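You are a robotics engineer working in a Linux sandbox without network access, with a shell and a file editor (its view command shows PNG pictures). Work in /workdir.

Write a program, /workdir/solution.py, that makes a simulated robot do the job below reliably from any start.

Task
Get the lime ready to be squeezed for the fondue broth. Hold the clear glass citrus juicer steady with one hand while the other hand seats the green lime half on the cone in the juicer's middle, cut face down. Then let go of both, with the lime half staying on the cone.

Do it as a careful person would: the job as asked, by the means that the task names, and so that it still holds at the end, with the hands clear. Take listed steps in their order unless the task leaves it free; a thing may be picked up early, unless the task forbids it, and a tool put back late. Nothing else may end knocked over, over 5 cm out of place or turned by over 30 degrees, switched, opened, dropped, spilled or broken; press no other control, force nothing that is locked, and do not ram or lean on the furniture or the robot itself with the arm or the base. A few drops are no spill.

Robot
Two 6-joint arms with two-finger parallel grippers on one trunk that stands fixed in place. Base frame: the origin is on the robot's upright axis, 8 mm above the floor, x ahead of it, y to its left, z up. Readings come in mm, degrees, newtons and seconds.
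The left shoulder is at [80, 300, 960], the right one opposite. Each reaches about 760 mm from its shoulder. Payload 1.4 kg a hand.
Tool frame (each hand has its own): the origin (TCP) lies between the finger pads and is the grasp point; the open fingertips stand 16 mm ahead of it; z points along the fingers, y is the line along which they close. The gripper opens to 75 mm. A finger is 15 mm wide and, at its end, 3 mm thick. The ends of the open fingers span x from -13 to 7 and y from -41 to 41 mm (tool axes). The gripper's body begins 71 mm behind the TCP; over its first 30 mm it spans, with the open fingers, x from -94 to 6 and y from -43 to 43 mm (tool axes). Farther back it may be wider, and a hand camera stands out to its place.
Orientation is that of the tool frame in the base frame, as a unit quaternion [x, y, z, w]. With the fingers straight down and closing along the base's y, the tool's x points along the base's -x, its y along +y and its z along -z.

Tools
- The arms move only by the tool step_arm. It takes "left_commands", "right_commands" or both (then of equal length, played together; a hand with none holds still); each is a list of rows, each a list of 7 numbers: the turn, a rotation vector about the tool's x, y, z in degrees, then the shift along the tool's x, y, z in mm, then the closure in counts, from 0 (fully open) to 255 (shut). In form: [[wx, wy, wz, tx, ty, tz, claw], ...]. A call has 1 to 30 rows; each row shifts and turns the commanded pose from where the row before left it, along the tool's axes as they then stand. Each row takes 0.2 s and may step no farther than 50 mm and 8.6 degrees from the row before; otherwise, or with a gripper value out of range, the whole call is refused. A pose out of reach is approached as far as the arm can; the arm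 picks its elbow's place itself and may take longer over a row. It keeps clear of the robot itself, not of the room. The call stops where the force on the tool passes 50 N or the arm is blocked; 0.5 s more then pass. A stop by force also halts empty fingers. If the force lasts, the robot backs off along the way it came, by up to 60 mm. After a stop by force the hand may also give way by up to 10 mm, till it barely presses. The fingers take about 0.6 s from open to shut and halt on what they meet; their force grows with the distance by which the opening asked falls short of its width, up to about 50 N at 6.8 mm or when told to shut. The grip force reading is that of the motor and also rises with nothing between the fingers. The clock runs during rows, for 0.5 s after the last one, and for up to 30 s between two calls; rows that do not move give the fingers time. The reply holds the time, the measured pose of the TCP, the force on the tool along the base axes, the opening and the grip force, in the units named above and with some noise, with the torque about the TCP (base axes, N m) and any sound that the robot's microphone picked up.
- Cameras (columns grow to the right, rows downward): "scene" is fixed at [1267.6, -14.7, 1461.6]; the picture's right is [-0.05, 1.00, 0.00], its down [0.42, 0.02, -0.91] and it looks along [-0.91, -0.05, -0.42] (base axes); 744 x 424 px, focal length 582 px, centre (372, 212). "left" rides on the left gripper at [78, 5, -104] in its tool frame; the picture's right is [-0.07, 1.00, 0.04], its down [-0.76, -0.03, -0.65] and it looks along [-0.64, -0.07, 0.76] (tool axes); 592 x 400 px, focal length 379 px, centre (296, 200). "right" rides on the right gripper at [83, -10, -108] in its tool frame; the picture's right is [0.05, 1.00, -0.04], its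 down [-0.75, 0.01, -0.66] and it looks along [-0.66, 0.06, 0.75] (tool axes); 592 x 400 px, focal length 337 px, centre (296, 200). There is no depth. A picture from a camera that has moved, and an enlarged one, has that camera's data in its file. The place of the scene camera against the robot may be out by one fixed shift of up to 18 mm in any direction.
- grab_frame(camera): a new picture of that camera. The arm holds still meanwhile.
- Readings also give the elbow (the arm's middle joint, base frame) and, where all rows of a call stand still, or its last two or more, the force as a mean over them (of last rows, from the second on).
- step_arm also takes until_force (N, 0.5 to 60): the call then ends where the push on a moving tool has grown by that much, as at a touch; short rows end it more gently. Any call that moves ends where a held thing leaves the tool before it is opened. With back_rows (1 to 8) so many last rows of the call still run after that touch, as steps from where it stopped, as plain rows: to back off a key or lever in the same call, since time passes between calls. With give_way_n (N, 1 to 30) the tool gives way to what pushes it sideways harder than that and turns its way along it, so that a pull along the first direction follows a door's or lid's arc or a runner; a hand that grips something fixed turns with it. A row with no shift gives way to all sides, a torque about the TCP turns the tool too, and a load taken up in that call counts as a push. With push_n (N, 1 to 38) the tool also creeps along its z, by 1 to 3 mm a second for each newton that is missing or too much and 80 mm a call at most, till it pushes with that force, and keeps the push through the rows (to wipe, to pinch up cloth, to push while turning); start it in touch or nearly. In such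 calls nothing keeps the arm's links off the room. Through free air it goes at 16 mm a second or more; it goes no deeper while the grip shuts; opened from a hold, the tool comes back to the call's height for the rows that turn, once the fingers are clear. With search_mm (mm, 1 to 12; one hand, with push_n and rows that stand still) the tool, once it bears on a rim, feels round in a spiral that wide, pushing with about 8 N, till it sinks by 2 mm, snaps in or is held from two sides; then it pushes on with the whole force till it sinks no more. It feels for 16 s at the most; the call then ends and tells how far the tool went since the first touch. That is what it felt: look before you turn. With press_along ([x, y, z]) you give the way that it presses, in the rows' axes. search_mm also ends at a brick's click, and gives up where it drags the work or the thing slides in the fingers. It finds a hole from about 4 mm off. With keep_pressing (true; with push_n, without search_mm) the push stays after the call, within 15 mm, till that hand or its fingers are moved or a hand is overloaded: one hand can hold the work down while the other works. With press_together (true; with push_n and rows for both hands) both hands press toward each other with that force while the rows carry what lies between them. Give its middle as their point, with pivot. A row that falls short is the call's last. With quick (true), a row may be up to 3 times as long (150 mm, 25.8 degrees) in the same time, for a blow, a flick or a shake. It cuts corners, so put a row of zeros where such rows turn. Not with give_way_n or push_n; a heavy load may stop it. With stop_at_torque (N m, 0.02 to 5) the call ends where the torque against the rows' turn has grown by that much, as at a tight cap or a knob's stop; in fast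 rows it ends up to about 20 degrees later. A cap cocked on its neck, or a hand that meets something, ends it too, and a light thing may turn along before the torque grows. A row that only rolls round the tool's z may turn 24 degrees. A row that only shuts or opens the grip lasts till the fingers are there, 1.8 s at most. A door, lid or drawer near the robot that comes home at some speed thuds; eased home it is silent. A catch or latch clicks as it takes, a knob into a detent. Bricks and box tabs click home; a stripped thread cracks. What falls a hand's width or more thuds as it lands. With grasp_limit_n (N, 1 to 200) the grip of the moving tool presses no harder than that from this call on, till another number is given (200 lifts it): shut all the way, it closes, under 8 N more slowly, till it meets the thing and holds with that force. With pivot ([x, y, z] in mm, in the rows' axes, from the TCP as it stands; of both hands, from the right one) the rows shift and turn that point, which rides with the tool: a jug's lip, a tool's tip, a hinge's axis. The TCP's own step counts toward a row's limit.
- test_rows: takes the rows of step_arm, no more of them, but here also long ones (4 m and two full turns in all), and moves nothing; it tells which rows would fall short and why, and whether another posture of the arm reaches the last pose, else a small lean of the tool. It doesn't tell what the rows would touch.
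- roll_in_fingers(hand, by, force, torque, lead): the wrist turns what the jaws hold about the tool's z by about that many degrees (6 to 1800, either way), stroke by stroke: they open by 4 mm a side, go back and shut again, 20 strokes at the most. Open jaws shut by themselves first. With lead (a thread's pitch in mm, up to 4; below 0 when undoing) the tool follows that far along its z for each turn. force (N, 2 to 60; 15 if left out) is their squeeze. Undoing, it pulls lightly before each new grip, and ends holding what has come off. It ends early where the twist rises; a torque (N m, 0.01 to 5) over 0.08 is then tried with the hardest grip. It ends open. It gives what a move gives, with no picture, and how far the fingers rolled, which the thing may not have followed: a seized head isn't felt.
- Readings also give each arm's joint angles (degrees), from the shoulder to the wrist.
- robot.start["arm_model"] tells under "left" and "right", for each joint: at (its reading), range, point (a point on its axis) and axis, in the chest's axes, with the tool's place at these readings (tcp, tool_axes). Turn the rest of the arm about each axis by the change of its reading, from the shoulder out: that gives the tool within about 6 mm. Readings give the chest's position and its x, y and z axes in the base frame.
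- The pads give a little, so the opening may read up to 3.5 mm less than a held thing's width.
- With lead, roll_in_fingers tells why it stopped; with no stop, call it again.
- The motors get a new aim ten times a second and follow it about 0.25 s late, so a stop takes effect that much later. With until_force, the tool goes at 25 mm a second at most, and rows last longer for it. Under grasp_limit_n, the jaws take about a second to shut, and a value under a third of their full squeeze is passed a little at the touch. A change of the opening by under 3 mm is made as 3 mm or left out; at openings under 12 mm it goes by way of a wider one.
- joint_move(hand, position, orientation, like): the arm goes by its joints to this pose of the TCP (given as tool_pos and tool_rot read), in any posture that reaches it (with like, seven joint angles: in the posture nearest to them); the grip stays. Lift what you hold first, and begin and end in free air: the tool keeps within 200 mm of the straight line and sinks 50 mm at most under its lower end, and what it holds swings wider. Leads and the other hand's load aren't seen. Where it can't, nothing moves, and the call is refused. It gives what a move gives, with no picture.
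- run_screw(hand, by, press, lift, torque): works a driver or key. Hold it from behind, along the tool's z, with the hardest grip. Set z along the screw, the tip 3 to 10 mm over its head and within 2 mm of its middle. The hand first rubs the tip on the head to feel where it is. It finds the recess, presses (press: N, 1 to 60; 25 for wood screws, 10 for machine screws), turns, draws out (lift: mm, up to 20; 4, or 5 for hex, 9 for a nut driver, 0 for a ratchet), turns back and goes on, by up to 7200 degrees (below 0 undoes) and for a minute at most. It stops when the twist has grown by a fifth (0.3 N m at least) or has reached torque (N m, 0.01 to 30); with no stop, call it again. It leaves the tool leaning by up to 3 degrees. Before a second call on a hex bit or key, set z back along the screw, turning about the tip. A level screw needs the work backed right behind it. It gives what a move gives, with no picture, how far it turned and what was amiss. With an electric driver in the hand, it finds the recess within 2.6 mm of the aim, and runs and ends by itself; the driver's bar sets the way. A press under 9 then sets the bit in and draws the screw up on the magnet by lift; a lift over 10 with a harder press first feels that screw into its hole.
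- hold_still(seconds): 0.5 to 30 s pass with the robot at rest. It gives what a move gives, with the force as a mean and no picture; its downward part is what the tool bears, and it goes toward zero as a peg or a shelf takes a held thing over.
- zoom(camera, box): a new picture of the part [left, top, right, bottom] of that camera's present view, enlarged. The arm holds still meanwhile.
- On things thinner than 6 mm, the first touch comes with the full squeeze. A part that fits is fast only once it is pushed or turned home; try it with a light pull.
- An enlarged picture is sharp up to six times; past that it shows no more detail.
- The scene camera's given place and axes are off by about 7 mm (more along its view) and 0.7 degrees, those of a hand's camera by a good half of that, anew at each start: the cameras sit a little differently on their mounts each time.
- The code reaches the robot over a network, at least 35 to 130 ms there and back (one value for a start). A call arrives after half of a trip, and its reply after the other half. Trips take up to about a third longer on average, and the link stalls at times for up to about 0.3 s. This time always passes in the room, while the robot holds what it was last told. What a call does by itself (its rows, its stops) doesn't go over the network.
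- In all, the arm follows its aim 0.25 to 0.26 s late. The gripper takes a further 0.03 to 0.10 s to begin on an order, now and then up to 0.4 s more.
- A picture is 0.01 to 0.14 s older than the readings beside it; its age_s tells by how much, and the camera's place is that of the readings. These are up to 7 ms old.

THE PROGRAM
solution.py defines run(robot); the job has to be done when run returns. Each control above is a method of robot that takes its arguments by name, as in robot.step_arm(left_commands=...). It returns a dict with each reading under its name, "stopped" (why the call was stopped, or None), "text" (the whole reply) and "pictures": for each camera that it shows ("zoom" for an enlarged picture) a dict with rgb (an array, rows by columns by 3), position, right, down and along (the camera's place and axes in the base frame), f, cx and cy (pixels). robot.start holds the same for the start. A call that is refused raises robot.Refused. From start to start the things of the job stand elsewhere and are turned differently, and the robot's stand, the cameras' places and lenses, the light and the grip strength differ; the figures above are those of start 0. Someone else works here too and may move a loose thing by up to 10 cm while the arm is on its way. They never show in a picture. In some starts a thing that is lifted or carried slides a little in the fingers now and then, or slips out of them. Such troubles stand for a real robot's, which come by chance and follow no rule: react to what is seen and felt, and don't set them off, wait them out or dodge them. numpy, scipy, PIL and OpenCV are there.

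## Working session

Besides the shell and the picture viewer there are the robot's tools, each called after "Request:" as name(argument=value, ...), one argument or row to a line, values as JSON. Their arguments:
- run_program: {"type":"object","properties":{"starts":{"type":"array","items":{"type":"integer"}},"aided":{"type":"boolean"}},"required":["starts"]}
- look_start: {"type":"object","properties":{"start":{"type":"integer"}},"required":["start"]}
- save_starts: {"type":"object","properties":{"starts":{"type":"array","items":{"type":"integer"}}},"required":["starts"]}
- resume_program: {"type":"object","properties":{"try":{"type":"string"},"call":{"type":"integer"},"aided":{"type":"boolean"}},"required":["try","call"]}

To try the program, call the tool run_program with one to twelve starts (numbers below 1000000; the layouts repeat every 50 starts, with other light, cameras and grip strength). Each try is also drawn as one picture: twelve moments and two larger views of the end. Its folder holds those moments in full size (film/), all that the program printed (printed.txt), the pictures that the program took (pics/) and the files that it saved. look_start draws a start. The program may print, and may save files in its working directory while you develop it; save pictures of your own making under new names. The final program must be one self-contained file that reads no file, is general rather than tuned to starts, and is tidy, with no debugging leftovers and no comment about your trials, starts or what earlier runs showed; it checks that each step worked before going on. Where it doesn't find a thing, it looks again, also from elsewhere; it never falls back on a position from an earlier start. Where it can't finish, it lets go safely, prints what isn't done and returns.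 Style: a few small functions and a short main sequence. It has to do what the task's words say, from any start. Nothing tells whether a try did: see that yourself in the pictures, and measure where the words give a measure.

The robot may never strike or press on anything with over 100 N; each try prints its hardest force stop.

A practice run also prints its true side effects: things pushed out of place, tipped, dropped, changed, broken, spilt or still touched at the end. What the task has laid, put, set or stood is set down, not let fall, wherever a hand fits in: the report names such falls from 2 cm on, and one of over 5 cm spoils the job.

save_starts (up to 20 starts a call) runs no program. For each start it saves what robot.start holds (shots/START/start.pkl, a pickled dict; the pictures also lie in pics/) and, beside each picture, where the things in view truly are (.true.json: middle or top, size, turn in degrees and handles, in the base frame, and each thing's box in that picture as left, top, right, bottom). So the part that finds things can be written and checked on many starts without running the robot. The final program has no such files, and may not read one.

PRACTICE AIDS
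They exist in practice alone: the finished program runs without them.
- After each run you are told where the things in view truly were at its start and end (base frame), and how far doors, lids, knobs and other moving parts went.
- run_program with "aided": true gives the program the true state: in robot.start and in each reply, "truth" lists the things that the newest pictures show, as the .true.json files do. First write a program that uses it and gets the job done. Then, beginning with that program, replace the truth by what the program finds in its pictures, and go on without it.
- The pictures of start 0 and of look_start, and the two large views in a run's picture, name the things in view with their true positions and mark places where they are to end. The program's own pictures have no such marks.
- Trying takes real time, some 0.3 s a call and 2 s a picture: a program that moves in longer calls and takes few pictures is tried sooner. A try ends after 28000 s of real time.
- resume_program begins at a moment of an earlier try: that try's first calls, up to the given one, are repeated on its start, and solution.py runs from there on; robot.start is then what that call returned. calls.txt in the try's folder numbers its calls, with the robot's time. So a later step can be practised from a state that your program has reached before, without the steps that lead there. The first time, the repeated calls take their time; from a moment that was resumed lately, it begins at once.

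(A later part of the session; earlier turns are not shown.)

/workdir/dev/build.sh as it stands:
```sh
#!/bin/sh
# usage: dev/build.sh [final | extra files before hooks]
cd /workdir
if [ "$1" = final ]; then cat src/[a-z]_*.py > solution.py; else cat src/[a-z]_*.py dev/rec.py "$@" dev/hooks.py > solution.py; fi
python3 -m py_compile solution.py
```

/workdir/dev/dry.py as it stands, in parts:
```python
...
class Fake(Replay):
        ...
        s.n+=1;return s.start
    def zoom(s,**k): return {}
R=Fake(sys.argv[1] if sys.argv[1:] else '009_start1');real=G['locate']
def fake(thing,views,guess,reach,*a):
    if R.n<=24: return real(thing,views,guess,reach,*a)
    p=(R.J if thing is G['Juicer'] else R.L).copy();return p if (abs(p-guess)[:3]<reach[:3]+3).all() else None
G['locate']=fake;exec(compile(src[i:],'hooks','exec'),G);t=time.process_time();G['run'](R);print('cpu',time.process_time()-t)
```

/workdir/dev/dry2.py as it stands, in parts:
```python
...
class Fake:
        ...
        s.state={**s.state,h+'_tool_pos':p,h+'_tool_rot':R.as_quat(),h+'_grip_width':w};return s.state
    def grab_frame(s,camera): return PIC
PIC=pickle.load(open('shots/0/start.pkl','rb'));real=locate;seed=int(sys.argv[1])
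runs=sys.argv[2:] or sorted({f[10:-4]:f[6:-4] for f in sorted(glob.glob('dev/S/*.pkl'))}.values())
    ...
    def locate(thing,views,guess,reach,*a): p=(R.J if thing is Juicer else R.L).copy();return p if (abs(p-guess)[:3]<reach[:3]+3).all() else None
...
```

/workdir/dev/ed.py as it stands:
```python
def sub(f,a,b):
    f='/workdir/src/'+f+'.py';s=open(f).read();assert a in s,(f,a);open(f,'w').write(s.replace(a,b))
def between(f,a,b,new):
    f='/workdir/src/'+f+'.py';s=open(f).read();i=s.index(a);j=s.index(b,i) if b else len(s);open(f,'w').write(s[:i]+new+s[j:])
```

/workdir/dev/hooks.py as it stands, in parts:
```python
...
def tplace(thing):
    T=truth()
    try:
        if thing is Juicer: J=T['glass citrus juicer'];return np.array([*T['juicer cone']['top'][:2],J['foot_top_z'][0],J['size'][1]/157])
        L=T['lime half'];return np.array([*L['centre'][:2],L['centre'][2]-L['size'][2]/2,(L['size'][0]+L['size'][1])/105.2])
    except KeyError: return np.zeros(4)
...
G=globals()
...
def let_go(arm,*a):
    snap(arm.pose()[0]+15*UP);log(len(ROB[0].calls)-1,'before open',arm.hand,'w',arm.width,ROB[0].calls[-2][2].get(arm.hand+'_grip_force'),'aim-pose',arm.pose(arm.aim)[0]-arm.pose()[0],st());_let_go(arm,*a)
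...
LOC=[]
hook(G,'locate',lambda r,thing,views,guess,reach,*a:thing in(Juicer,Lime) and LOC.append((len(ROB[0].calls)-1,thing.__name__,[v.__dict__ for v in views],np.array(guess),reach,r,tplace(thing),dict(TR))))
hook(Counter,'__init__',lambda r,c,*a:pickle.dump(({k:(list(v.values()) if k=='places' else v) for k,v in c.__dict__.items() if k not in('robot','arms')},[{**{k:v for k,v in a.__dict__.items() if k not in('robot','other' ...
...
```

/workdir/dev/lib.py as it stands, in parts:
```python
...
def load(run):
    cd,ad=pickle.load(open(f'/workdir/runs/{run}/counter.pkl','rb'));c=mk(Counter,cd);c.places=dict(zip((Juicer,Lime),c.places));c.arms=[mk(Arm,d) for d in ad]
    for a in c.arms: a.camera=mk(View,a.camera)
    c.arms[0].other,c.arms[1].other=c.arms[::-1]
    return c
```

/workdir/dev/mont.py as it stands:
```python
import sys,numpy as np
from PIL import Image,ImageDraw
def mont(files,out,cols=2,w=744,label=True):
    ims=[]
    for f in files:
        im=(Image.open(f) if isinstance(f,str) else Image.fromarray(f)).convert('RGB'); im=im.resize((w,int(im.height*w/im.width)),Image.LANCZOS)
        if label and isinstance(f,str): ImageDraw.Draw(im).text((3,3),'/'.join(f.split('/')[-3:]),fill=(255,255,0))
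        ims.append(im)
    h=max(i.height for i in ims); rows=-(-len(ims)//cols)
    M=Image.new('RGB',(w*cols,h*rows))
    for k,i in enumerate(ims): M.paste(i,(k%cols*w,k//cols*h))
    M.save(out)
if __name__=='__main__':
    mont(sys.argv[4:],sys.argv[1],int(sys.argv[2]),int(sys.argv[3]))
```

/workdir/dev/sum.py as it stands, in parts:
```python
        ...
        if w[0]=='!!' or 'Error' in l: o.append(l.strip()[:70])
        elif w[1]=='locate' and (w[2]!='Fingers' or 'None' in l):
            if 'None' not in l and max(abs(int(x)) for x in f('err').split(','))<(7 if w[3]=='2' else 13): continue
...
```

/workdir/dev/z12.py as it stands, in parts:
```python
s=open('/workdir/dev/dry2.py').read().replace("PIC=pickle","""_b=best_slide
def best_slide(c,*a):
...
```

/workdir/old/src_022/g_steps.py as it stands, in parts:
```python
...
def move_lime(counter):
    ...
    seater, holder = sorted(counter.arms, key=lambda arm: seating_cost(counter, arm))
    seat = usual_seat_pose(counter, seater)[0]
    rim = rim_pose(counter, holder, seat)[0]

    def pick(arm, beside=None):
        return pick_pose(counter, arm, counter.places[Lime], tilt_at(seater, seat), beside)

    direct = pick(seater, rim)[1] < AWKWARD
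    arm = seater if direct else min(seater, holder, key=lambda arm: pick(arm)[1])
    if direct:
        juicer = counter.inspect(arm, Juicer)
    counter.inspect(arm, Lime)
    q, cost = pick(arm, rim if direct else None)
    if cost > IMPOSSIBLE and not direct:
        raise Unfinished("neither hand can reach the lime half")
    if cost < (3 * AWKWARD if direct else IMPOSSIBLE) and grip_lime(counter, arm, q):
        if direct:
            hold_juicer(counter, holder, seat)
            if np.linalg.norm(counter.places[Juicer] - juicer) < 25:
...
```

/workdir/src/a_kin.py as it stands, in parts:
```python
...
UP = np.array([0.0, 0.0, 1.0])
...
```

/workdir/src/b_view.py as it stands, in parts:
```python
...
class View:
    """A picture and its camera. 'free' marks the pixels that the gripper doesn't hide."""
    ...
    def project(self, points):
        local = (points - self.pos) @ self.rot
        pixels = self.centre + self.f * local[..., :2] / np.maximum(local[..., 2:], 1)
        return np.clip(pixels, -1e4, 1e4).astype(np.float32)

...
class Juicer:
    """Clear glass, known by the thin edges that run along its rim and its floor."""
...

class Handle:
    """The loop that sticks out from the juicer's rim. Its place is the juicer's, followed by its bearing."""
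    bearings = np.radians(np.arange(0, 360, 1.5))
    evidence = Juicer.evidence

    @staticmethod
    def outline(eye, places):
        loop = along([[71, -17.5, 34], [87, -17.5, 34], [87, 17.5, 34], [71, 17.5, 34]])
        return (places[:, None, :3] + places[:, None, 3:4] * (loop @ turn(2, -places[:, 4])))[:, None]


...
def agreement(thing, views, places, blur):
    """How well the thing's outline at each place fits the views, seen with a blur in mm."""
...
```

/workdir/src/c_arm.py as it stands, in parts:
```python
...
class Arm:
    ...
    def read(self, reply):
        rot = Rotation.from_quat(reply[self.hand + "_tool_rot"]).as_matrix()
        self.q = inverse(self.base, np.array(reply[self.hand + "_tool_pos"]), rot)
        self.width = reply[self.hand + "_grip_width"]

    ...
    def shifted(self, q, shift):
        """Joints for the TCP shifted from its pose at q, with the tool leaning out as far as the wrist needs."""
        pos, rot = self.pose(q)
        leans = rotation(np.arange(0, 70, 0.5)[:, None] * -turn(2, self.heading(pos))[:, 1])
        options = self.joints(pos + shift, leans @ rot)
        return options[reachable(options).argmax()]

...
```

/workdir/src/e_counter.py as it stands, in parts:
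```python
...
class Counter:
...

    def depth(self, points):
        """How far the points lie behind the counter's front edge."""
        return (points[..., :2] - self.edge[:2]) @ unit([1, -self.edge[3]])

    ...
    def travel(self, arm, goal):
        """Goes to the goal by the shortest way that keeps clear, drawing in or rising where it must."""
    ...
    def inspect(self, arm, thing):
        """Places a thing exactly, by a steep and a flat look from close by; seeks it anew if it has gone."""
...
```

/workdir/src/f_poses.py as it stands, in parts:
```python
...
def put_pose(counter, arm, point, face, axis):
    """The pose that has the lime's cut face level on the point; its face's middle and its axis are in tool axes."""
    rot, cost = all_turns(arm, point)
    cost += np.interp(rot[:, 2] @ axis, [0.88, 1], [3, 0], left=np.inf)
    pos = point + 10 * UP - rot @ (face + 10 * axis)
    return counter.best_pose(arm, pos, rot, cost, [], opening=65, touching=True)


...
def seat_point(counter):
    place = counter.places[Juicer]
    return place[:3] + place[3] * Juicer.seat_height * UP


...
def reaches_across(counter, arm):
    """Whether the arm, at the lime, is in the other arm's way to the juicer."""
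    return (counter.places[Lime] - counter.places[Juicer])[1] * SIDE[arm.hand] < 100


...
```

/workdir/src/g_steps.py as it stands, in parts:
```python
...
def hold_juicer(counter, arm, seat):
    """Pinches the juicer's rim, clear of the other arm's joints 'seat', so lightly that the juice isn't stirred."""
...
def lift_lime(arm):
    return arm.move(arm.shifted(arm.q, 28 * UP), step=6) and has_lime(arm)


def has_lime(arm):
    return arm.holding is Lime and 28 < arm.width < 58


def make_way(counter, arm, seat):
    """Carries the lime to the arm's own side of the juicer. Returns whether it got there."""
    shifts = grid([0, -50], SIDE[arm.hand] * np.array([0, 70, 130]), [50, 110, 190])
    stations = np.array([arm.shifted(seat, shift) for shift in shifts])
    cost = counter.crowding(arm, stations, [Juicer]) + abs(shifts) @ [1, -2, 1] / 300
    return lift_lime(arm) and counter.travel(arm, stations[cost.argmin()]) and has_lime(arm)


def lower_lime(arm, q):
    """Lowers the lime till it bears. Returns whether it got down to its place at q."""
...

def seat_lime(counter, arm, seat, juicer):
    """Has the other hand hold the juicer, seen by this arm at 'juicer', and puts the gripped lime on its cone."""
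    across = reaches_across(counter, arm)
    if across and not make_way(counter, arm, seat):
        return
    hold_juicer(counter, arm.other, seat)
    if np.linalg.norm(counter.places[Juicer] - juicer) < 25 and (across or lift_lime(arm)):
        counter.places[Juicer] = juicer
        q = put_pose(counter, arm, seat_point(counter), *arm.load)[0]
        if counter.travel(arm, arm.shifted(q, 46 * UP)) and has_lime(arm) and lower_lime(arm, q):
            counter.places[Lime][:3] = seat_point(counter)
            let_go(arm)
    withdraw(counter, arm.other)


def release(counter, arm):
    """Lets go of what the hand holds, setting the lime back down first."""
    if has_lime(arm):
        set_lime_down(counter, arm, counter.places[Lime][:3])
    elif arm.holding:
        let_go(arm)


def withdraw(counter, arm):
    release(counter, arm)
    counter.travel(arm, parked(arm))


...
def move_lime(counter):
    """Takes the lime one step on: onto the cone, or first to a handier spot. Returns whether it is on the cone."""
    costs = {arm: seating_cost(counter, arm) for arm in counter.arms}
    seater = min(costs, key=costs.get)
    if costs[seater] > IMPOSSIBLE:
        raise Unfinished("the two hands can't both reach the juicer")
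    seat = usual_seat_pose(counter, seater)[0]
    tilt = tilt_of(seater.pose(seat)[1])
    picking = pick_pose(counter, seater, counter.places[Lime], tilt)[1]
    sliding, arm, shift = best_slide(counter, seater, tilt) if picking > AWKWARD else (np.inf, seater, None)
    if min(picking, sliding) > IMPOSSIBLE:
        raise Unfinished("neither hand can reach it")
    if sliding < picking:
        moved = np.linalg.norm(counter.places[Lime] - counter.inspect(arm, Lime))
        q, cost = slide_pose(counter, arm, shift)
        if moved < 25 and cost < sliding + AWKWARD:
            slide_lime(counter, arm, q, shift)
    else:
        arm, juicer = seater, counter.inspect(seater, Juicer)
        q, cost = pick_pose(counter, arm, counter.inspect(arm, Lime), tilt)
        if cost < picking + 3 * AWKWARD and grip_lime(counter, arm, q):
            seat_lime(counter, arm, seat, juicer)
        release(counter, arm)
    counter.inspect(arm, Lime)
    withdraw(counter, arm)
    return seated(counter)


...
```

Request:
run_program(
  starts=[8,9,14,23,27,6],
  aided=true,
)

```text
start 8: the program ran to its end; ended at 265 s after 168 calls; force stops 0; side effects: none; picture: runs/029_start8/film.png
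truly, at the start (base frame, mm): glass citrus juicer middle [611.0, 163.0, 989.0], turned -19.0 degrees; lime half middle [646.0, -183.0, 979.0], turned 70.0 degrees; juicer cone top [607.0, 153.0, 992.0], turned 120.0 degrees; four zone key middle [534.0, 415.0, 967.0], slid to -0.0 (shut 0.0, open 2.0); three zone key middle [532.0, 463.0, 967.0], slid to -0.0 (shut 0.0, open 2.0); paprika jar middle [591.0, -333.0, 1015.0], turned -40.0 degrees; two zone key middle [530.0, 511.0, 967.0], slid to -0.0 (shut 0.0, open 2.0); lid middle [591.0, -333.0, 1063.0], turned -40.0 degrees; one zone key middle [527.0, 559.0, 967.0], slid to -0.0 (shut 0.0, open 2.0); soy sauce bottle middle [604.0, 421.0, 1061.0], turned -87.0 degrees; plus key middle [524.0, 633.0, 967.0], slid to -0.0 (shut 0.0, open 2.0); wooden spoon middle [667.0, -453.0, 970.0], turned -3.0 degrees; lid middle [604.0, 421.0, 1150.0], turned -87.0 degrees; minus key middle [521.0, 680.0, 967.0], slid to -0.0 (shut 0.0, open 2.0)
truly, at the end (base frame, mm): glass citrus juicer middle [605.0, 163.0, 989.0], turned -9.0 degrees; lime half middle [604.0, 152.0, 1009.0], turned 54.0 degrees; juicer cone top [604.0, 153.0, 992.0], turned 130.0 degrees; lid middle [604.0, 421.0, 1150.0], turned -87.0 degrees; lid middle [591.0, -333.0, 1063.0], turned -40.0 degrees; soy sauce bottle middle [604.0, 421.0, 1061.0], turned -87.0 degrees; paprika jar middle [591.0, -333.0, 1015.0], turned -40.0 degrees; four zone key middle [534.0, 415.0, 967.0], slid to -0.0 (shut 0.0, open 2.0); three zone key middle [532.0, 463.0, 967.0], slid to -0.0 (shut 0.0, open 2.0); two zone key middle [530.0, 511.0, 967.0], slid to -0.0 (shut 0.0, open 2.0); one zone key middle [527.0, 559.0, 967.0], slid to -0.0 (shut 0.0, open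 2.0); lid middle [727.0, -90.0, 1147.0], turned -136.0 degrees; plus key middle [524.0, 633.0, 967.0], slid to -0.0 (shut 0.0, open 2.0); wooden spoon middle [667.0, -453.0, 970.0], turned -3.0 degrees
truly, parts that move: four zone key slides from 0 (shut) to 2 (open) mm: -0 at the start, -0 to -0 on the way, -0 at the end; three zone key slides from 0 (shut) to 2 (open) mm: -0 at the start, -0 to -0 on the way, -0 at the end; two zone key slides from 0 (shut) to 2 (open) mm: -0 at the start, -0 to -0 on the way, -0 at the end; one zone key slides from 0 (shut) to 2 (open) mm: -0 at the start, -0 to -0 on the way, -0 at the end; plus key slides from 0 (shut) to 2 (open) mm: -0 at the start, -0 to -0 on the way, -0 at the end; minus key slides from 0 (shut) to 2 (open) mm: -0 at the start, -0 to -0 on the way, -0 at the end; top utensil unit drawer slides from 0 (shut) to 506 (open) mm: 0 at the start, 0 to 0 on the way, 0 at the end; spring onion leaf turns from -70 (shut) to 70 (open) degrees: 0 at the start, 0 to 0 on the way, 0 at the end
The lime half sits on the cone.

start 9: the program ran to its end; ended at 219 s after 142 calls; force stops 0; side effects: lime half tipped; picture: runs/029_start9/film.png
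truly, at the start (base frame, mm): glass citrus juicer middle [665.0, 102.0, 1000.0], turned -96.0 degrees; lime half middle [594.0, -95.0, 990.0], turned 113.0 degrees; juicer cone top [655.0, 104.0, 1003.0], turned 43.0 degrees; wooden spoon middle [656.0, -349.0, 981.0], turned -30.0 degrees; store cupboard door middle [545.0, -436.0, 555.0], turned to 0.0 degrees (shut 0.0, open 108.0); top utensil unit drawer middle [773.0, 136.0, 843.0], slid to 0.0 (shut 0.0, open 508.0); chilli sauce bottle middle [778.0, 336.0, 1078.0], turned -157.0 degrees; fondue pot middle [697.0, -599.0, 1028.0], turned -72.0 degrees
truly, at the end (base frame, mm): glass citrus juicer middle [645.0, 116.0, 1000.0], turned -76.0 degrees; lime half middle [671.0, 93.0, 1009.0], turned 86.0 degrees; juicer cone top [635.0, 114.0, 1003.0], turned 63.0 degrees; wooden spoon middle [656.0, -349.0, 981.0], turned -30.0 degrees; lid middle [778.0, 336.0, 1177.0], turned -157.0 degrees; chilli sauce bottle middle [778.0, 336.0, 1078.0], turned -157.0 degrees
truly, parts that move: store cupboard door turns from 0 (shut) to 108 (open) degrees: 0 at the start, 0 to 0 on the way, 0 at the end; top utensil unit drawer slides from 0 (shut) to 508 (open) mm: 0 at the start, 0 to 0 on the way, 0 at the end; spring onion leaf turns from -70 (shut) to 70 (open) degrees: 0 at the start, 0 to 0 on the way, 0 at the end; spring onion leaf turns from -70 (shut) to 70 (open) degrees: 0 at the start, 0 to 0 on the way, 0 at the end; spring onion leaf turns from -70 (shut) to 70 (open) degrees: -0 at the start, -0 to -0 on the way, -0 at the end; spring onion leaf turns from -70 (shut) to 70 (open) degrees: -0 at the start, -0 to -0 on the way, -0 at the end; spring onion leaf turns from -70 (shut) to 70 (open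) degrees: -0 at the start, -0 to -0 on the way, -0 at the end; spring onion leaf turns from -70 (shut) to 70 (open) degrees: 0 at the start, 0 to 0 on the way, 0 at the end
The lime half sits on the cone.

start 14: the program ran to its end; ended at 269 s after 164 calls; force stops 0; side effects: none; picture: runs/029_start14/film.png
truly, at the start (base frame, mm): glass citrus juicer middle [631.0, 110.0, 962.0], turned -153.0 degrees; lime half middle [789.0, -48.0, 952.0], turned 117.0 degrees; juicer cone top [627.0, 119.0, 965.0], turned -14.0 degrees; four zone key middle [552.0, 394.0, 941.0], slid to -0.0 (shut 0.0, open 2.0); fragrant rice box middle [627.0, -242.0, 1031.0], turned -24.0 degrees; paprika jar middle [565.0, 351.0, 993.0], turned -48.0 degrees; three zone key middle [548.0, 440.0, 941.0], slid to -0.0 (shut 0.0, open 2.0); two zone key middle [544.0, 487.0, 941.0], slid to -0.0 (shut 0.0, open 2.0); lid middle [565.0, 351.0, 1039.0], turned -48.0 degrees; one zone key middle [540.0, 534.0, 941.0], slid to -0.0 (shut 0.0, open 2.0); wooden spoon middle [714.0, -453.0, 944.0], turned -1.0 degrees; coriander jar middle [670.0, 319.0, 993.0], turned -103.0 degrees; lid middle [670.0, 319.0, 1039.0], turned -103.0 degrees; lemongrass stalk middle [822.0, -236.0, 940.0], turned 14.0 degrees
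truly, at the end (base frame, mm): glass citrus juicer middle [634.0, 110.0, 962.0], turned -152.0 degrees; lime half middle [630.0, 119.0, 981.0], turned 96.0 degrees; juicer cone top [629.0, 119.0, 965.0], turned -13.0 degrees; lid middle [565.0, 351.0, 1039.0], turned -48.0 degrees; paprika jar middle [565.0, 351.0, 993.0], turned -48.0 degrees; fragrant rice box middle [627.0, -242.0, 1031.0], turned -24.0 degrees; lid middle [670.0, 319.0, 1039.0], turned -103.0 degrees; four zone key middle [552.0, 394.0, 941.0], slid to -0.0 (shut 0.0, open 2.0); three zone key middle [548.0, 440.0, 941.0], slid to -0.0 (shut 0.0, open 2.0); two zone key middle [544.0, 487.0, 941.0], slid to -0.0 (shut 0.0, open 2.0); coriander jar middle [670.0, 319.0, 993.0], turned -103.0 degrees; one zone key middle [540.0, 534.0, 941.0], slid to -0.0 (shut 0.0, open 2.0)
truly, parts that move: four zone key slides from 0 (shut) to 2 (open) mm: -0 at the start, -0 to -0 on the way, -0 at the end; three zone key slides from 0 (shut) to 2 (open) mm: -0 at the start, -0 to -0 on the way, -0 at the end; two zone key slides from 0 (shut) to 2 (open) mm: -0 at the start, -0 to -0 on the way, -0 at the end; one zone key slides from 0 (shut) to 2 (open) mm: -0 at the start, -0 to -0 on the way, -0 at the end; spring onion leaf turns from -70 (shut) to 70 (open) degrees: 0 at the start, 0 to 0 on the way, 0 at the end; spring onion leaf turns from -70 (shut) to 70 (open) degrees: 0 at the start, 0 to 0 on the way, 0 at the end; spring onion leaf turns from -70 (shut) to 70 (open) degrees: -0.1 at the start, -0.1 to -0.1 on the way, -0.1 at the end; top utensil unit drawer slides from 0 (shut) to 497 (open) mm: 0 at the start, 0 to 0 on the way, 0 at the end
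The lime half sits on the cone.

start 23: the program ran to its end; ended at 215 s after 140 calls; force stops 0; side effects: none; picture: runs/029_start23/film.png
truly, at the start (base frame, mm): glass citrus juicer middle [587.0, 141.0, 991.0], turned -6.0 degrees; lime half middle [574.0, -96.0, 981.0], turned 80.0 degrees; juicer cone top [586.0, 130.0, 994.0], turned 133.0 degrees; wooden spoon middle [653.0, -346.0, 973.0], turned -33.0 degrees; four zone key middle [579.0, 543.0, 969.0], slid to -0.0 (shut 0.0, open 2.0); three zone key middle [579.0, 591.0, 969.0], slid to -0.0 (shut 0.0, open 2.0); top utensil unit drawer middle [748.0, 163.0, 835.0], slid to 0.0 (shut 0.0, open 506.0); store cupboard door middle [537.0, -412.0, 548.0], turned to 0.0 degrees (shut 0.0, open 108.0); two zone key middle [579.0, 639.0, 969.0], slid to -0.0 (shut 0.0, open 2.0); one zone key middle [579.0, 687.0, 969.0], slid to -0.0 (shut 0.0, open 2.0); second utensil unit drawer middle [748.0, 163.0, 682.0], slid to 0.0 (shut 0.0, open 506.0)
truly, at the end (base frame, mm): glass citrus juicer middle [593.0, 141.0, 991.0], turned -7.0 degrees; lime half middle [591.0, 132.0, 1010.0], turned 55.0 degrees; juicer cone top [591.0, 131.0, 994.0], turned 132.0 degrees; four zone key middle [579.0, 543.0, 969.0], slid to -0.0 (shut 0.0, open 2.0); three zone key middle [579.0, 591.0, 969.0], slid to -0.0 (shut 0.0, open 2.0); wooden spoon middle [653.0, -346.0, 973.0], turned -33.0 degrees
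truly, parts that move: four zone key slides from 0 (shut) to 2 (open) mm: -0 at the start, -0 to -0 on the way, -0 at the end; three zone key slides from 0 (shut) to 2 (open) mm: -0 at the start, -0 to -0 on the way, -0 at the end; top utensil unit drawer slides from 0 (shut) to 506 (open) mm: 0 at the start, 0 to 0 on the way, 0 at the end; store cupboard door turns from 0 (shut) to 108 (open) degrees: 0 at the start, 0 to 0 on the way, 0 at the end; two zone key slides from 0 (shut) to 2 (open) mm: -0 at the start, -0 to -0 on the way, -0 at the end; one zone key slides from 0 (shut) to 2 (open) mm: -0 at the start, -0 to -0 on the way, -0 at the end; second utensil unit drawer slides from 0 (shut) to 506 (open) mm: 0 at the start, 0 to 0 on the way, 0 at the end; spring onion leaf turns from -70 (shut) to 70 (open) degrees: 0 at the start, 0 to 0 on the way, 0 at the end
The lime half sits on the cone.

start 27: the program ran to its end; ended at 352 s after 209 calls; force stops 0; side effects: none; picture: runs/029_start27/film.png
truly, at the start (base frame, mm): glass citrus juicer middle [560.0, 124.0, 975.0], turned -105.0 degrees; lime half middle [747.0, 29.0, 965.0], turned -114.0 degrees; juicer cone top [551.0, 126.0, 978.0], turned 34.0 degrees; four zone key middle [511.0, 480.0, 953.0], slid to -0.0 (shut 0.0, open 2.0); three zone key middle [506.0, 527.0, 953.0], slid to -0.0 (shut 0.0, open 2.0); wooden spoon middle [689.0, -362.0, 956.0], turned 0.0 degrees; two zone key middle [501.0, 574.0, 953.0], slid to -0.0 (shut 0.0, open 2.0); turmeric jar middle [656.0, 309.0, 1001.0], turned 82.0 degrees; one zone key middle [496.0, 620.0, 953.0], slid to -0.0 (shut 0.0, open 2.0); lid middle [656.0, 309.0, 1047.0], turned 82.0 degrees; store cupboard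 door middle [566.0, -455.0, 541.0], turned to 0.0 degrees (shut 0.0, open 108.0); lemongrass stalk middle [807.0, -209.0, 953.0], turned 21.0 degrees; top utensil unit drawer middle [714.0, 127.0, 822.0], slid to 0.0 (shut 0.0, open 496.0)
truly, at the end (base frame, mm): glass citrus juicer middle [564.0, 127.0, 975.0], turned -102.0 degrees; lime half middle [554.0, 129.0, 994.0], turned -81.0 degrees; juicer cone top [555.0, 129.0, 978.0], turned 37.0 degrees; lid middle [656.0, 309.0, 1047.0], turned 82.0 degrees; four zone key middle [511.0, 480.0, 953.0], slid to -0.0 (shut 0.0, open 2.0); turmeric jar middle [656.0, 309.0, 1001.0], turned 82.0 degrees; three zone key middle [506.0, 527.0, 953.0], slid to -0.0 (shut 0.0, open 2.0); two zone key middle [501.0, 574.0, 953.0], slid to -0.0 (shut 0.0, open 2.0); lid middle [725.0, 167.0, 1047.0], turned -13.0 degrees; one zone key middle [496.0, 620.0, 953.0], slid to -0.0 (shut 0.0, open 2.0); wooden spoon middle [689.0, -362.0, 956.0], turned 0.0 degrees
truly, parts that move: four zone key slides from 0 (shut) to 2 (open) mm: -0 at the start, -0 to -0 on the way, -0 at the end; three zone key slides from 0 (shut) to 2 (open) mm: -0 at the start, -0 to -0 on the way, -0 at the end; two zone key slides from 0 (shut) to 2 (open) mm: -0 at the start, -0 to -0 on the way, -0 at the end; one zone key slides from 0 (shut) to 2 (open) mm: -0 at the start, -0 to -0 on the way, -0 at the end; store cupboard door turns from 0 (shut) to 108 (open) degrees: 0 at the start, 0 to 0 on the way, 0 at the end; top utensil unit drawer slides from 0 (shut) to 496 (open) mm: 0 at the start, 0 to 0 on the way, 0 at the end; spring onion leaf turns from -70 (shut) to 70 (open) degrees: 0 at the start, 0 to 0 on the way, 0 at the end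; spring onion leaf turns from -70 (shut) to 70 (open) degrees: 0 at the start, 0 to 0 on the way, 0 at the end
The lime half sits on the cone.

start 6: the program ran to its end; ended at 305 s after 192 calls; force stops 0; side effects: lime half tipped; picture: runs/029_start6/film.png
truly, at the start (base frame, mm): glass citrus juicer middle [537.0, 282.0, 966.0], turned 8.0 degrees; lime half middle [589.0, -146.0, 957.0], turned 102.0 degrees; juicer cone top [538.0, 272.0, 969.0], turned 147.0 degrees; fondue pot middle [555.0, -564.0, 994.0], turned -75.0 degrees; lid middle [498.0, -213.0, 1038.0], turned -137.0 degrees; curry jar middle [498.0, -213.0, 992.0], turned -137.0 degrees; wooden spoon middle [553.0, -330.0, 948.0], turned -11.0 degrees
truly, at the end (base frame, mm): glass citrus juicer middle [523.0, 276.0, 966.0], turned 19.0 degrees; lime half middle [561.0, 295.0, 978.0], turned 138.0 degrees; juicer cone top [526.0, 266.0, 969.0], turned 158.0 degrees; lid middle [498.0, -213.0, 1038.0], turned -137.0 degrees; curry jar middle [498.0, -213.0, 992.0], turned -137.0 degrees; wooden spoon middle [553.0, -330.0, 948.0], turned -11.0 degrees; four zone key middle [532.0, 527.0, 945.0], slid to -0.0 (shut 0.0, open 2.0); fondue pot middle [555.0, -564.0, 994.0], turned -75.0 degrees; three zone key middle [535.0, 574.0, 945.0], slid to -0.0 (shut 0.0, open 2.0); two zone key middle [539.0, 620.0, 945.0], slid to -0.0 (shut 0.0, open 2.0)
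truly, parts that move: spring onion leaf turns from -70 (shut) to 70 (open) degrees: 0 at the start, 0 to 0 on the way, 0 at the end; spring onion leaf turns from -70 (shut) to 70 (open) degrees: 0 at the start, 0 to 0 on the way, 0 at the end; top utensil unit drawer slides from 0 (shut) to 494 (open) mm: 0 at the start, 0 to 0 on the way, 0 at the end; kitchen scale tare button slides from 0 (shut) to 2 (open) mm: -0 at the start, -0 to -0 on the way, -0 at the end; spring onion leaf turns from -70 (shut) to 70 (open) degrees: -0.1 at the start, -0.1 to -0.1 on the way, -0.1 at the end; second utensil unit drawer slides from 0 (shut) to 494 (open) mm: 0 at the start, 0 to 0 on the way, 0 at the end; four zone key slides from 0 (shut) to 2 (open) mm: -0 at the start, -0 to -0 on the way, -0 at the end; spring onion leaf turns from -70 (shut) to 70 (open) degrees: 0 at the start, 0 to 0 on the way, 0 at the end
Not done: the lime half isn't seated on the cone: it lies beside the cone, in the juicer's dish
```

```bash
cd /workdir; python3 dev/sum.py 029; grep -v "_pose\|seating_cost" runs/029_start9/log.txt | tail -32
```

```text
41 locate Fingers 6 reach 13 0.51 [ 1.5 -0.5 -1.2  0. ]
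41 survey left [ 0.1  0.4  0.1  3.3  0.7 -0.5] 737
77 locate Fingers 6 reach 13 0.41 [ 1.4  0.2 -1.2  0. ]
77 survey right [-0.   0.6  0.1  3.5  1.3 -1.9] 516
77 locate Juicer 12 reach 270.0 0.53 [650.  112.8 967.8  99.7] err [-5.   8.8 -5.2 -0.3]
77 locate Lime 12 reach 270.0 0.80 [590.5 -95.1 970.5 100.2] err [-3.5 -0.1 -2.5  0.4]
77 locate Juicer 12 reach 40.0 0.63 [650.2 104.7 970.3  98.6] err [-4.8  0.7 -2.7 -1.4]
77 sight handle err -4
77 locate Juicer 12 reach 40.0 0.53 [649.7 113.1 968.2  99.6] err [-5.3  9.1 -4.8 -0.4]
77 sight handle err -3
77 locate Edge 12 reach 110.0 0.07 [519.4 113.1 943.2   2.3]
77 __init__ z 968.1656975715259 true 973.0 posts 90 tall 18
83 locate Juicer 2 reach 40.0 0.51 [656.8 105.9 969.6  99.1] err [ 1.8  1.9 -3.4 -0.9]
83 sight handle err -3
89 locate Lime 2 reach 40.0 0.77 [596.8 -92.1 969.3 101.7] err [ 2.8  2.9 -3.7  1.8]
92 locate Lime 1 reach 12 0.72 [599.5 -93.  969.7 101.7] err [ 5.5  2.  -3.3  1.8]
95 settle left err [ 0.8  0.2 -0.1] L-J [ -61. -199.    0.] tiltL 0 J [655. 104. 973.] 0
97 shut left w 47.5 tcp-L [ 3.1  4.9 12.2] L-J [ -62. -202.    0.] tiltL 0 J [655. 104. 973.] 0
107 locate Juicer 2 reach 40.0 0.47 [651.2 106.2 972.9  99.3] err [-3.8  2.2 -0.1 -0.7]
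107 sight handle err -2
109 settle right err [-1.2  1.1 -1. ] L-J [ -9. 137.  80.] tiltL 8 J [655. 104. 973.] 0
112 settle right err [ 0.4 -0.4  1.3] L-J [-11. 136.  80.] tiltL 8 J [657. 105. 973.] 0
113 shut right w 5.9 tcp-L [   7.3 -204.2  -46.8] L-J [ 10. 128.  80.] tiltL 8 J [636. 113. 973.] 0
119 settle left err [-0.4  0.9  0.6] L-J [21. -9. 57.] tiltL 0 J [636. 113. 973.] 0
125 settle left err [ 3.8 -1.1  7.7] L-J [ 27. -13.  51.] tiltL 9 J [636. 113. 973.] 0
127 before open left w 46.7 16.3 aim-pose [-13.6   4.8 -34.6] L-J [ 30. -22.  29.] tiltL 45 J [636. 114. 973.] 0
129 let_go left L-J [ 36. -21.  19.] tiltL 48 J [635. 114. 973.] 0
130 before open right w 6.1 5.3 aim-pose [ 0.5 -2.1 -2.6] L-J [ 36. -21.  19.] tiltL 48 J [635. 114. 973.] 0
132 let_go right L-J [ 36. -21.  19.] tiltL 48 J [635. 114. 973.] 0
139 locate Lime 2 reach 40.0 0.55 [667.9  98.9 991.7  99.7] err [-3.1  5.9 -0.3 -0.1]Traceback (most recent call last):
  File "/workdir/dev/sum.py", line 11, in <module>
    if 'None' not in l and max(abs(int(x)) for x in f('err').split(','))<(7 if w[3]=='2' else 13): continue
                                                    ~^^^^^^^
  File "/workdir/dev/sum.py", line 7, in <lambda>
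    w=l.split();f=lambda k:','.join('%.0f'%float(x) for x in re.search(k+r' \[(.*?)\]',l)[1].split()[:3])
                                                             ~~~~~~~~~~~~~~~~~~~~~~~~~~~~^^^
TypeError: 'NoneType' object is not subscriptable
```

```bash
cd /workdir && sed -i "s/(w\[2\]!='Fingers' or 'None' in l)/(w[2] not in('Fingers','Edge') or 'None' in l)/" dev/sum.py; python3 dev/sum.py 029; ls runs/029_start9/pics | tail -22; cat dev/z10.py
```

```text
== 029_start14 plan right cost 1.87 [778.3 -51.1] by [-210 30]; 
  SLIDE@93 right tilt 78 slope 74 q4 -10 q5 86 by [-210 30] err [ 13.7 -14.5 4.3]; 
  SHUT@121 l c0.02 t42 s0 w46.4 tcp-L 3,2,17 at -40,-149,0; 
  SHUT@140 r c1.47 t58 s21 w25.8 Jt0; over 6,-1,52 t3; over 5,-1,40 t2; OPEN@149 l c0.26 t46 s0 0,0,32 Jt0; OPEN@152 w25.6 F4.7 Jt0
== 029_start23 plan right cost 2.74 [578.6 -94.8] by [30 10]; 
  SHUT@95 l c1.33 t50 s0 w47.2 tcp-L -2,2,14 at -13,-229,0; 
  SHUT@112 r c0.43 t60 s21 w5.4 Jt0; over -8,2,56 t1; over -9,2,44 t1; OPEN@125 l c0.14 t52 s0 -2,1,32 Jt0; OPEN@128 w5.5 F5.9 Jt0
== 029_start27 plan right cost 0.78 [736.6 19.3] by [-130 -50]; 
  SLIDE@93 right tilt 72 slope -72 q4 20 q5 -99 by [-130 -50] err [99.6 43.5 3.9]; L2@99 None; L4(.58) 3,-1,-14; plan right cost 0.67 [717.8 18.5] by [-110 -50]; 
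  SLIDE@134 right tilt 62 slope 62 q4 4 q5 86 by [-110 -50] err [10.9 14.4 1.4]; 
  SHUT@164 r c0.05 t44 s0 w46.1 tcp-L -2,-3,12 at 67,-146,0; 
  SHUT@177 l c0.20 t58 s-21 w5.7 Jt0; over 0,1,60 t10; over -2,0,44 t8; OPEN@194 r c0.35 t52 s0 -2,-2,32 Jt0; OPEN@197 w5.7 F6.4 Jt0
== 029_start6 plan left cost 0.53 [ 586. -150.8] by [-50 70]; 
  SLIDE@89 left tilt 62 slope -62 q4 -2 q5 -88 by [-50 70] err [ 6.4 -5.9 0.4]; 
  SHUT@119 l c0.00 t42 s0 w46.2 tcp-L -1,3,17 at 5,-357,0; 
  SHUT@138 r c1.95 t64 s27 w6.4 Jt0; !! 140 step_arm {'stopped': 'stopped in row 22 (left hand): the held t; OPEN@141 w6.4 F7.6 Jt0; OPEN@145 w0.0 F4.8 Jt0; L2@153 None; L4(.41) 21,3,-30; L2@171 None; L4(.42) 14,-1,-20
== 029_start8 plan right cost 0.80 [ 646.1 -183.7] by [-90 130]; 
  SLIDE@92 right tilt 62 slope -62 q4 -27 q5 -72 by [-90 130] err [ 7.7 -23.7 0.2]; 
  SHUT@118 l c0.04 t48 s0 w47.4 tcp-L 1,-2,16 at -43,-232,0; 
  SHUT@141 r c1.51 t60 s26 w4.6 Jt0; over 10,-3,61 t1; over 7,-2,43 t0; OPEN@153 l c0.21 t50 s0 1,-1,31 Jt0; OPEN@156 w4.6 F6.2 Jt0
== 029_start9 
  SHUT@97 l c0.30 t54 s0 w47.5 tcp-L 3,5,12 at -62,-202,0; 
  SHUT@113 r c0.63 t60 s21 w5.9 Jt0; over 21,-9,57 t0; settle@125 4,-1,8; over 27,-13,51 t9; OPEN@127 l c0.22 t56 s0 30,-22,29 Jt0; OPEN@130 w6.1 F5.3 Jt0
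100_left.json
100_left.png
103_left.json
103_left.png
107_left.json
107_left.png
114_zoom.json
114_zoom.png
122_right.json
122_right.png
126_right.json
126_right.png
135_zoom.json
135_zoom.png
150_zoom.json
150_zoom.png
153_zoom.json
153_zoom.png
160_left.json
160_left.png
163_left.json
163_left.png
"""juicer shift by the rim pinch; lime offset at hover"""
import sys,glob,re,numpy as np
np.set_printoptions(precision=0,suppress=True)
for pre in sys.argv[1:]:
  for d in sorted(glob.glob(f'/workdir/runs/{pre}*')):
    prev=None;out=[];pose={}
    for l in open(d+'/log.txt'):
        m=re.search(r'rim_pose (\w+) cost (\S+) tilt (\S+) slope (\S+)',l)
        if m: pose[m[1]]=f't{m[3]}s{m[4]}'
        m=re.search(r'L-J \[(.*?)\] tiltL (\S+) J \[(.*?)\] (\S+)',l)
        if not m: continue
        LJ,J=np.fromstring(m[1],sep=' '),np.fromstring(m[3],sep=' ');s=re.match(r'(\d+) shut (\w+) w ([\d.]+)',l)
        if s and float(s[3])<30: out.append(f'{s[2][0]} {pose[s[2]]} w{s[3]} {(J-prev)[:2]} {m[4]}')
        if 'settle' in l and np.hypot(*LJ[:2])<30 and LJ[2]>52: out.append(f'hover{LJ}')
        prev=J
    print(d[14:],*out[:5],sep=' | ')
```

```bash
cd /workdir && cat > dev/a1.py <<'EOF'
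"""juicer in scene zooms of dev runs vs truth"""
import glob,pickle,sys
exec(''.join(open(f).read() for f in sorted(glob.glob('src/[a-b]_*.py'))))
np.set_printoptions(precision=0,suppress=True)
for pre in sys.argv[1:]:
  for d in sorted(glob.glob(f'runs/{pre}*')):
    T={};o=[]
    for n,(name,kw,r) in enumerate(pickle.load(open(d+'/calls.pkl','rb'))):
        for t in r.get('truth',[]): T[t['name']]=t
        if name=='zoom':
            J=T['glass citrus juicer'];J=np.array([*T['juicer cone']['top'][:2],J['foot_top_z'][0],J['size'][1]/157]);v=View(r['pictures']['zoom'])
            p=v.project(J[:3]+20*UP)
            if 150<p[0]<v.grey.shape[1]-150 and 80<p[1]<v.grey.shape[0]-80:
                Juicer.sure=0;e=locate(Juicer,[v],J,np.array([60,60,0,0]),5000);o.append(f'{(e-J)[:2]}{agreement(Juicer,[v],e[None],1)[0]:.2f}')
    print(d[5:],v.grey.shape,*o[:5])
EOF
OMP_NUM_THREADS=1 python3 dev/a1.py 029 020 018 022
```

```text
029_start14 (424, 744) [-19.  -6.]0.33 [-20.  -5.]0.24 [-19.  -6.]0.32
029_start23 (424, 744) [  9. -13.]0.24 [ 11. -15.]0.20 [ 11. -15.]0.24
029_start27 (424, 744) [ -0. -29.]0.41 [  0. -29.]0.28 [ -1. -29.]0.34
029_start6 (424, 744) [15. -5.]0.27 [15. -5.]0.24
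029_start8 (424, 744) [  4. -21.]0.28
029_start9 (424, 744) [  3. -12.]0.31
020_start11 (424, 744) [19. 12.]0.37 [21. 11.]0.30 [20. 11.]0.32
020_start12 (424, 744) [33. -8.]0.32 [32. -7.]0.25 [32. -7.]0.26
020_start13 (424, 744) [-8.  5.]0.39 [-6.  4.]0.27 [-7.  4.]0.35
020_start15 (424, 744) [ 17. -24.]0.37 [ 18. -24.]0.26 [ 18. -25.]0.33
020_start16 (424, 744) [15.  5.]0.34 [16. 10.]0.31 [16.  7.]0.29 [15. 10.]0.26 [13.  8.]0.33
020_start17 (424, 744) [22.  3.]0.16 [22.  5.]0.12 [21.  5.]0.14
020_start3 (424, 744) [9. 2.]0.26 [8. 2.]0.12 [9. 2.]0.20
020_start7 (424, 744) [ 34. -16.]0.29 [ 35. -14.]0.22 [ 36. -16.]0.20 [ 38. -16.]0.27 [ 38. -16.]0.26
018_start0 (424, 744) [ 11. -12.]0.38 [ 11. -11.]0.22 [ 11. -11.]0.27
018_start10 (424, 744) [35. -0.]0.42 [35.  0.]0.32 [35.  0.]0.33
018_start3 (424, 744) [10.  2.]0.24 [13.  3.]0.14 [10.  3.]0.22 [10.  2.]0.26 [10.  1.]0.28
018_start4 (424, 744) [6. 8.]0.37 [7. 8.]0.28 [8. 8.]0.34
018_start5 (424, 744) [-16.  -0.]0.18 [-16.  -1.]0.15 [-17.  -1.]0.17
018_start7 (424, 744) [ 35. -16.]0.29 [ 35. -15.]0.29
022_start19 (424, 744) [51. -8.]0.08 [50. -8.]0.08
022_start22 (424, 744)
022_start23 (424, 744) [ 11. -15.]0.30 [ 11. -16.]0.29 [  2. -30.]0.13 [ -2. -27.]0.15 [3. 1.]0.19
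022_start26 (424, 744) [  1. -14.]0.32 [  4. -21.]0.28 [  1. -15.]0.31
022_start27 (424, 744)
022_start6 (424, 744)
022_start8 (424, 744)
022_start9 (424, 744)
```

```bash
cd /workdir && python3 dev/mont.py /tmp/m.png 2 640 runs/029_start9/pics/135_zoom.png runs/029_start9/pics/153_zoom.png $(ls runs/029_start6/pics/*zoom.png | tail -3 | head -2)
```

```text
(no output)
```

View /tmp/m.png

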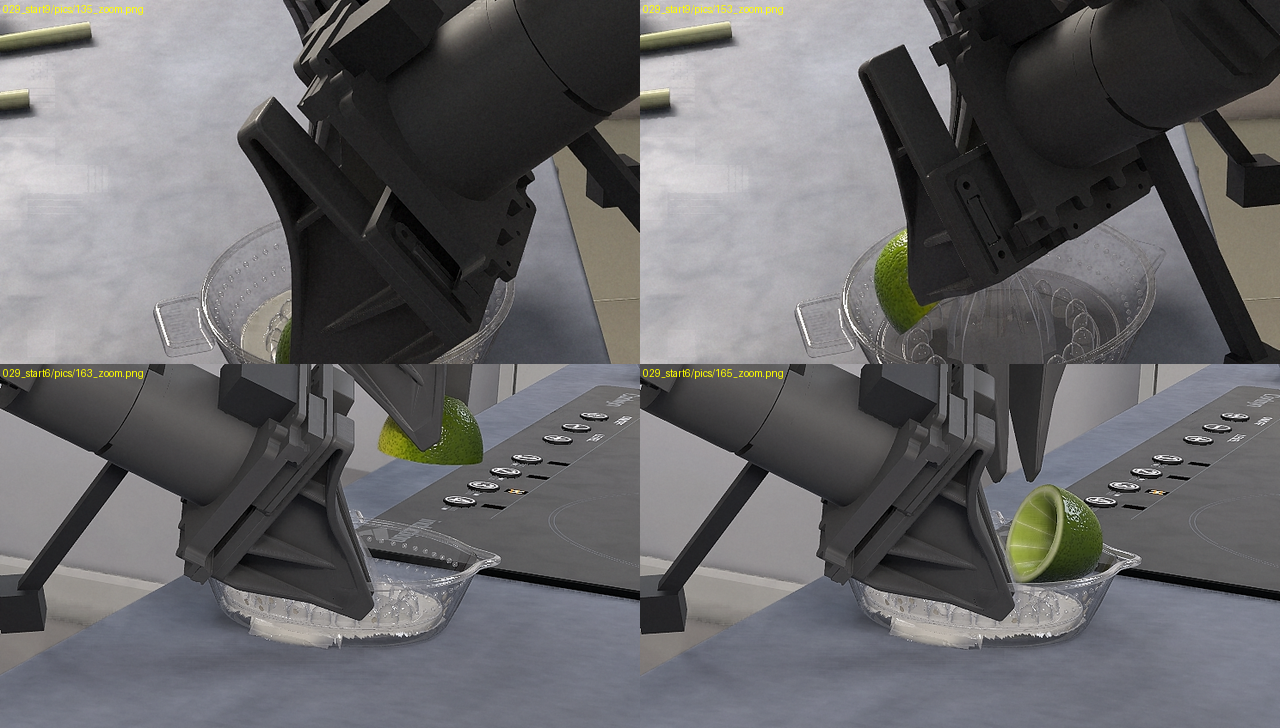

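```bash
cd /workdir && cat > /tmp/e.py <<'EOF'
exec(open('dev/ed.py').read())
sub('b_view','''class Handle:''','''class DistantJuicer(Juicer):
    """The juicer as the scene camera shows it, perhaps half hidden by a hand."""
    sure = 0.1


class Handle:''')
sub('e_counter','''    def depth(self, points):''','''    def watch_juicer(self, guess, reach):
        """The juicer's place by the scene camera, or None. That camera is off by a fixed amount, but shows shifts."""
        scene = View(self.robot.start["pictures"]["scene"])
        half = np.array(scene.grey.shape[::-1]) * min(0.2 * scene.f / np.linalg.norm(guess[:3] - scene.pos), 0.5)
        middle = np.clip(scene.project(guess[:3] + 20 * UP), half, scene.grey.shape[::-1] - half)
        reply = self.robot.zoom(camera="scene", box=np.r_[middle - half, middle + half].round().tolist())
        return locate(DistantJuicer, [View(reply["pictures"]["zoom"])], guess, np.array([reach, reach, 0, 0]), 6000)

    def depth(self, points):''')
between('g_steps','def seat_lime','def release','''def seat_lime(counter, arm, seat):
    """Has the other hand hold the juicer, allows for how far that shifts it, and puts the gripped lime on its cone."""
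    juicer, across = counter.places[Juicer], reaches_across(counter, arm)
    before = counter.watch_juicer(juicer, 60)
    if across and not make_way(counter, arm, seat):
        return
    hold_juicer(counter, arm.other, seat)
    if np.linalg.norm(counter.places[Juicer] - juicer) < 25:
        after = None if before is None else counter.watch_juicer(before, 30)
        counter.places[Juicer] = juicer if after is None else juicer + after - before
        q = put_pose(counter, arm, seat_point(counter), *arm.load)[0]
        if (across or lift_lime(arm)) and carry_lime(counter, arm, arm.shifted(q, 46 * UP)) and lower_lime(arm, q):
            counter.places[Lime][:3] = seat_point(counter)
            let_go(arm)
    withdraw(counter, arm.other)


''')
sub('g_steps','''def make_way(counter''','''def carry_lime(counter, arm, goal):
    return counter.travel(arm, goal) and has_lime(arm)


def make_way(counter''')
sub('g_steps','counter.travel(arm, stations[cost.argmin()]) and has_lime(arm)','carry_lime(counter, arm, stations[cost.argmin()])')
sub('g_steps','''        arm, juicer = seater, counter.inspect(seater, Juicer)
''','''        arm = seater
        counter.inspect(arm, Juicer)
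''')
sub('g_steps','seat_lime(counter, arm, seat, juicer)','seat_lime(counter, arm, seat)')
sub('g_steps','''            seat_lime(counter, arm, seat)
        release(counter, arm)
''','''            seat_lime(counter, arm, seat)
        release(counter, arm)
        counter.inspect(arm, Juicer)
''')
s=open('dev/hooks.py').read()
s=s.replace("if thing is Juicer: J=","if thing in(Juicer,DistantJuicer): J=").replace("thing in(Juicer,Lime) and LOC","thing in(Juicer,Lime,DistantJuicer) and LOC")
open('dev/hooks.py','w').write(s)
s=open('dev/sum.py').read()
s=s.replace("if 'None' not in l and max(","if w[2][0]!='D' and 'None' not in l and max(")
open('dev/sum.py','w').write(s)
s=open('dev/dry.py').read()
s=s.replace("def zoom(s,**k): return {}","def zoom(s,**k): return {'pictures':{'zoom':s.start['pictures']['scene']}}").replace("R.J if thing is G['Juicer'] else R.L","R.L if thing is G['Lime'] else R.J")
open('dev/dry.py','w').write(s)
s=open('dev/dry2.py').read()
s=s.replace("    def grab_frame(s,camera): return PIC","    def grab_frame(s,camera): return PIC\nCounter.watch_juicer=lambda *a:None")
open('dev/dry2.py','w').write(s)
EOF
python3 /tmp/e.py && dev/build.sh && OMP_NUM_THREADS=1 python3 dev/dry.py; grep -h "tiltL" runs/018_start7/log.txt | cut -c1-150 | tail -8;  grep -h "tiltL" runs/029_start6/log.txt | cut -c1-150 | tail -4; grep -v "_pose\|seating_cost" runs/029_start27/log.txt | sed -n 13,30p | cut -c1-170
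```

```text
The lime half sits on the cone.
cpu 29.741792292
93 shut right w 42.3 tcp-L [-4.1 -0.6 16.1] L-J [ 106. -262.    0.] tiltL 0 J [496. 128. 849.] 0
103 settle left err [0.2 0.9 1. ] L-J [ 106. -262.    1.] tiltL 0 J [496. 128. 849.] 0
105 settle left err [0.6 0.9 0.5] L-J [ 106. -262.    1.] tiltL 0 J [496. 128. 849.] 0
106 shut left w 4.9 tcp-L [-74.  313.3  36. ] L-J [ 106. -263.    1.] tiltL 0 J [496. 129. 849.] 0
110 before open left w 4.9 3.2 aim-pose [-0.5 -0.3 -4.7] L-J [  50. -228.    1.] tiltL 158 J [496. 129. 849.] 0
112 let_go left L-J [  51. -228.    1.] tiltL 157 J [496. 129. 849.] 0
114 before open right w 19.2 0.1 aim-pose [0. 0. 0.] L-J [  51. -228.    1.] tiltL 157 J [496. 129. 849.] 0
116 let_go right L-J [  51. -228.    1.] tiltL 157 J [496. 129. 849.] 0
141 before open right w 6.4 7.6 aim-pose [ 1.4 -0.6  1. ] L-J [35.  29.  21.5] tiltL 108 J [526. 266. 940.] 0
143 let_go right L-J [35.  29.  21.5] tiltL 108 J [526. 266. 940.] 0
145 before open left w 0.0 4.8 aim-pose [ 0.3 -0.8 -0.1] L-J [35.  29.  21.5] tiltL 108 J [526. 266. 940.] 0
147 let_go left L-J [35.  29.  21.5] tiltL 108 J [526. 266. 940.] 0
78 best_slide right cost 0.78 [736.6  19.3] by [-130  -50]
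84 locate Lime 2 reach 40.0 0.71 [747.4  25.5 944.6  98.9] err [ 0.4 -3.5 -3.9  1. ]
87 locate Lime 1 reach 12 0.88 [748.7  24.5 945.8  98.9] err [ 1.7 -4.5 -2.7  1. ]
90 settle right err [-0.3 -0.1  1.6] L-J [196.  -97.    0.5] tiltL 0 J [551. 126. 948.] 0
93 slide_lime right tilt 72 slope -72 q4 20 q5 -99 by [-130  -50] err [99.6 43.5  3.9] L-J [ 166.  -107.     0.5] tiltL 0 J [551. 126. 948.] 0
99 locate Lime 2 reach 40.0 None
111 locate Lime 4 reach 270.0 0.58 [720.3  17.9 934.4  97.3] err [  3.3  -1.1 -14.1  -0.6]
117 locate Lime 2 reach 40.0 0.82 [717.8  18.5 944.1  98.9] err [ 0.8 -0.5 -4.4  1. ]
118 best_slide right cost 0.67 [717.8  18.5] by [-110  -50]
124 locate Lime 2 reach 40.0 0.84 [716.1  16.6 947.1  98.2] err [-0.9 -2.4 -1.4  0.3]
128 locate Lime 1 reach 12 0.84 [713.7  20.7 949.6  98.2] err [-3.3  1.7  1.1  0.3]
131 settle right err [-0.3  0.2 -0.5] L-J [ 166.  -107.     0.5] tiltL 0 J [551. 126. 948.] 0
134 slide_lime right tilt 62 slope 62 q4 4 q5 86 by [-110  -50] err [10.9 14.4  1.4] L-J [  66.  -145.     0.5] tiltL 0 J [551. 126. 948.] 0
140 locate Lime 2 reach 40.0 0.75 [618.7 -19.5 944.5  98.9] err [ 1.7 -0.5 -4.   1. ]
147 locate Juicer 2 reach 40.0 0.56 [549.5 125.2 949.4  96.9] err [-1.5 -0.8  1.4 -0.5]
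147 sight handle err -2
153 locate Lime 2 reach 40.0 0.82 [618.2 -23.7 945.5  99. ] err [ 1.2 -4.7 -3.   1.1]
156 locate Lime 1 reach 12 0.73 [619.5 -21.8 944.3  99. ] err [ 2.5 -2.8 -4.2  1.1]
```

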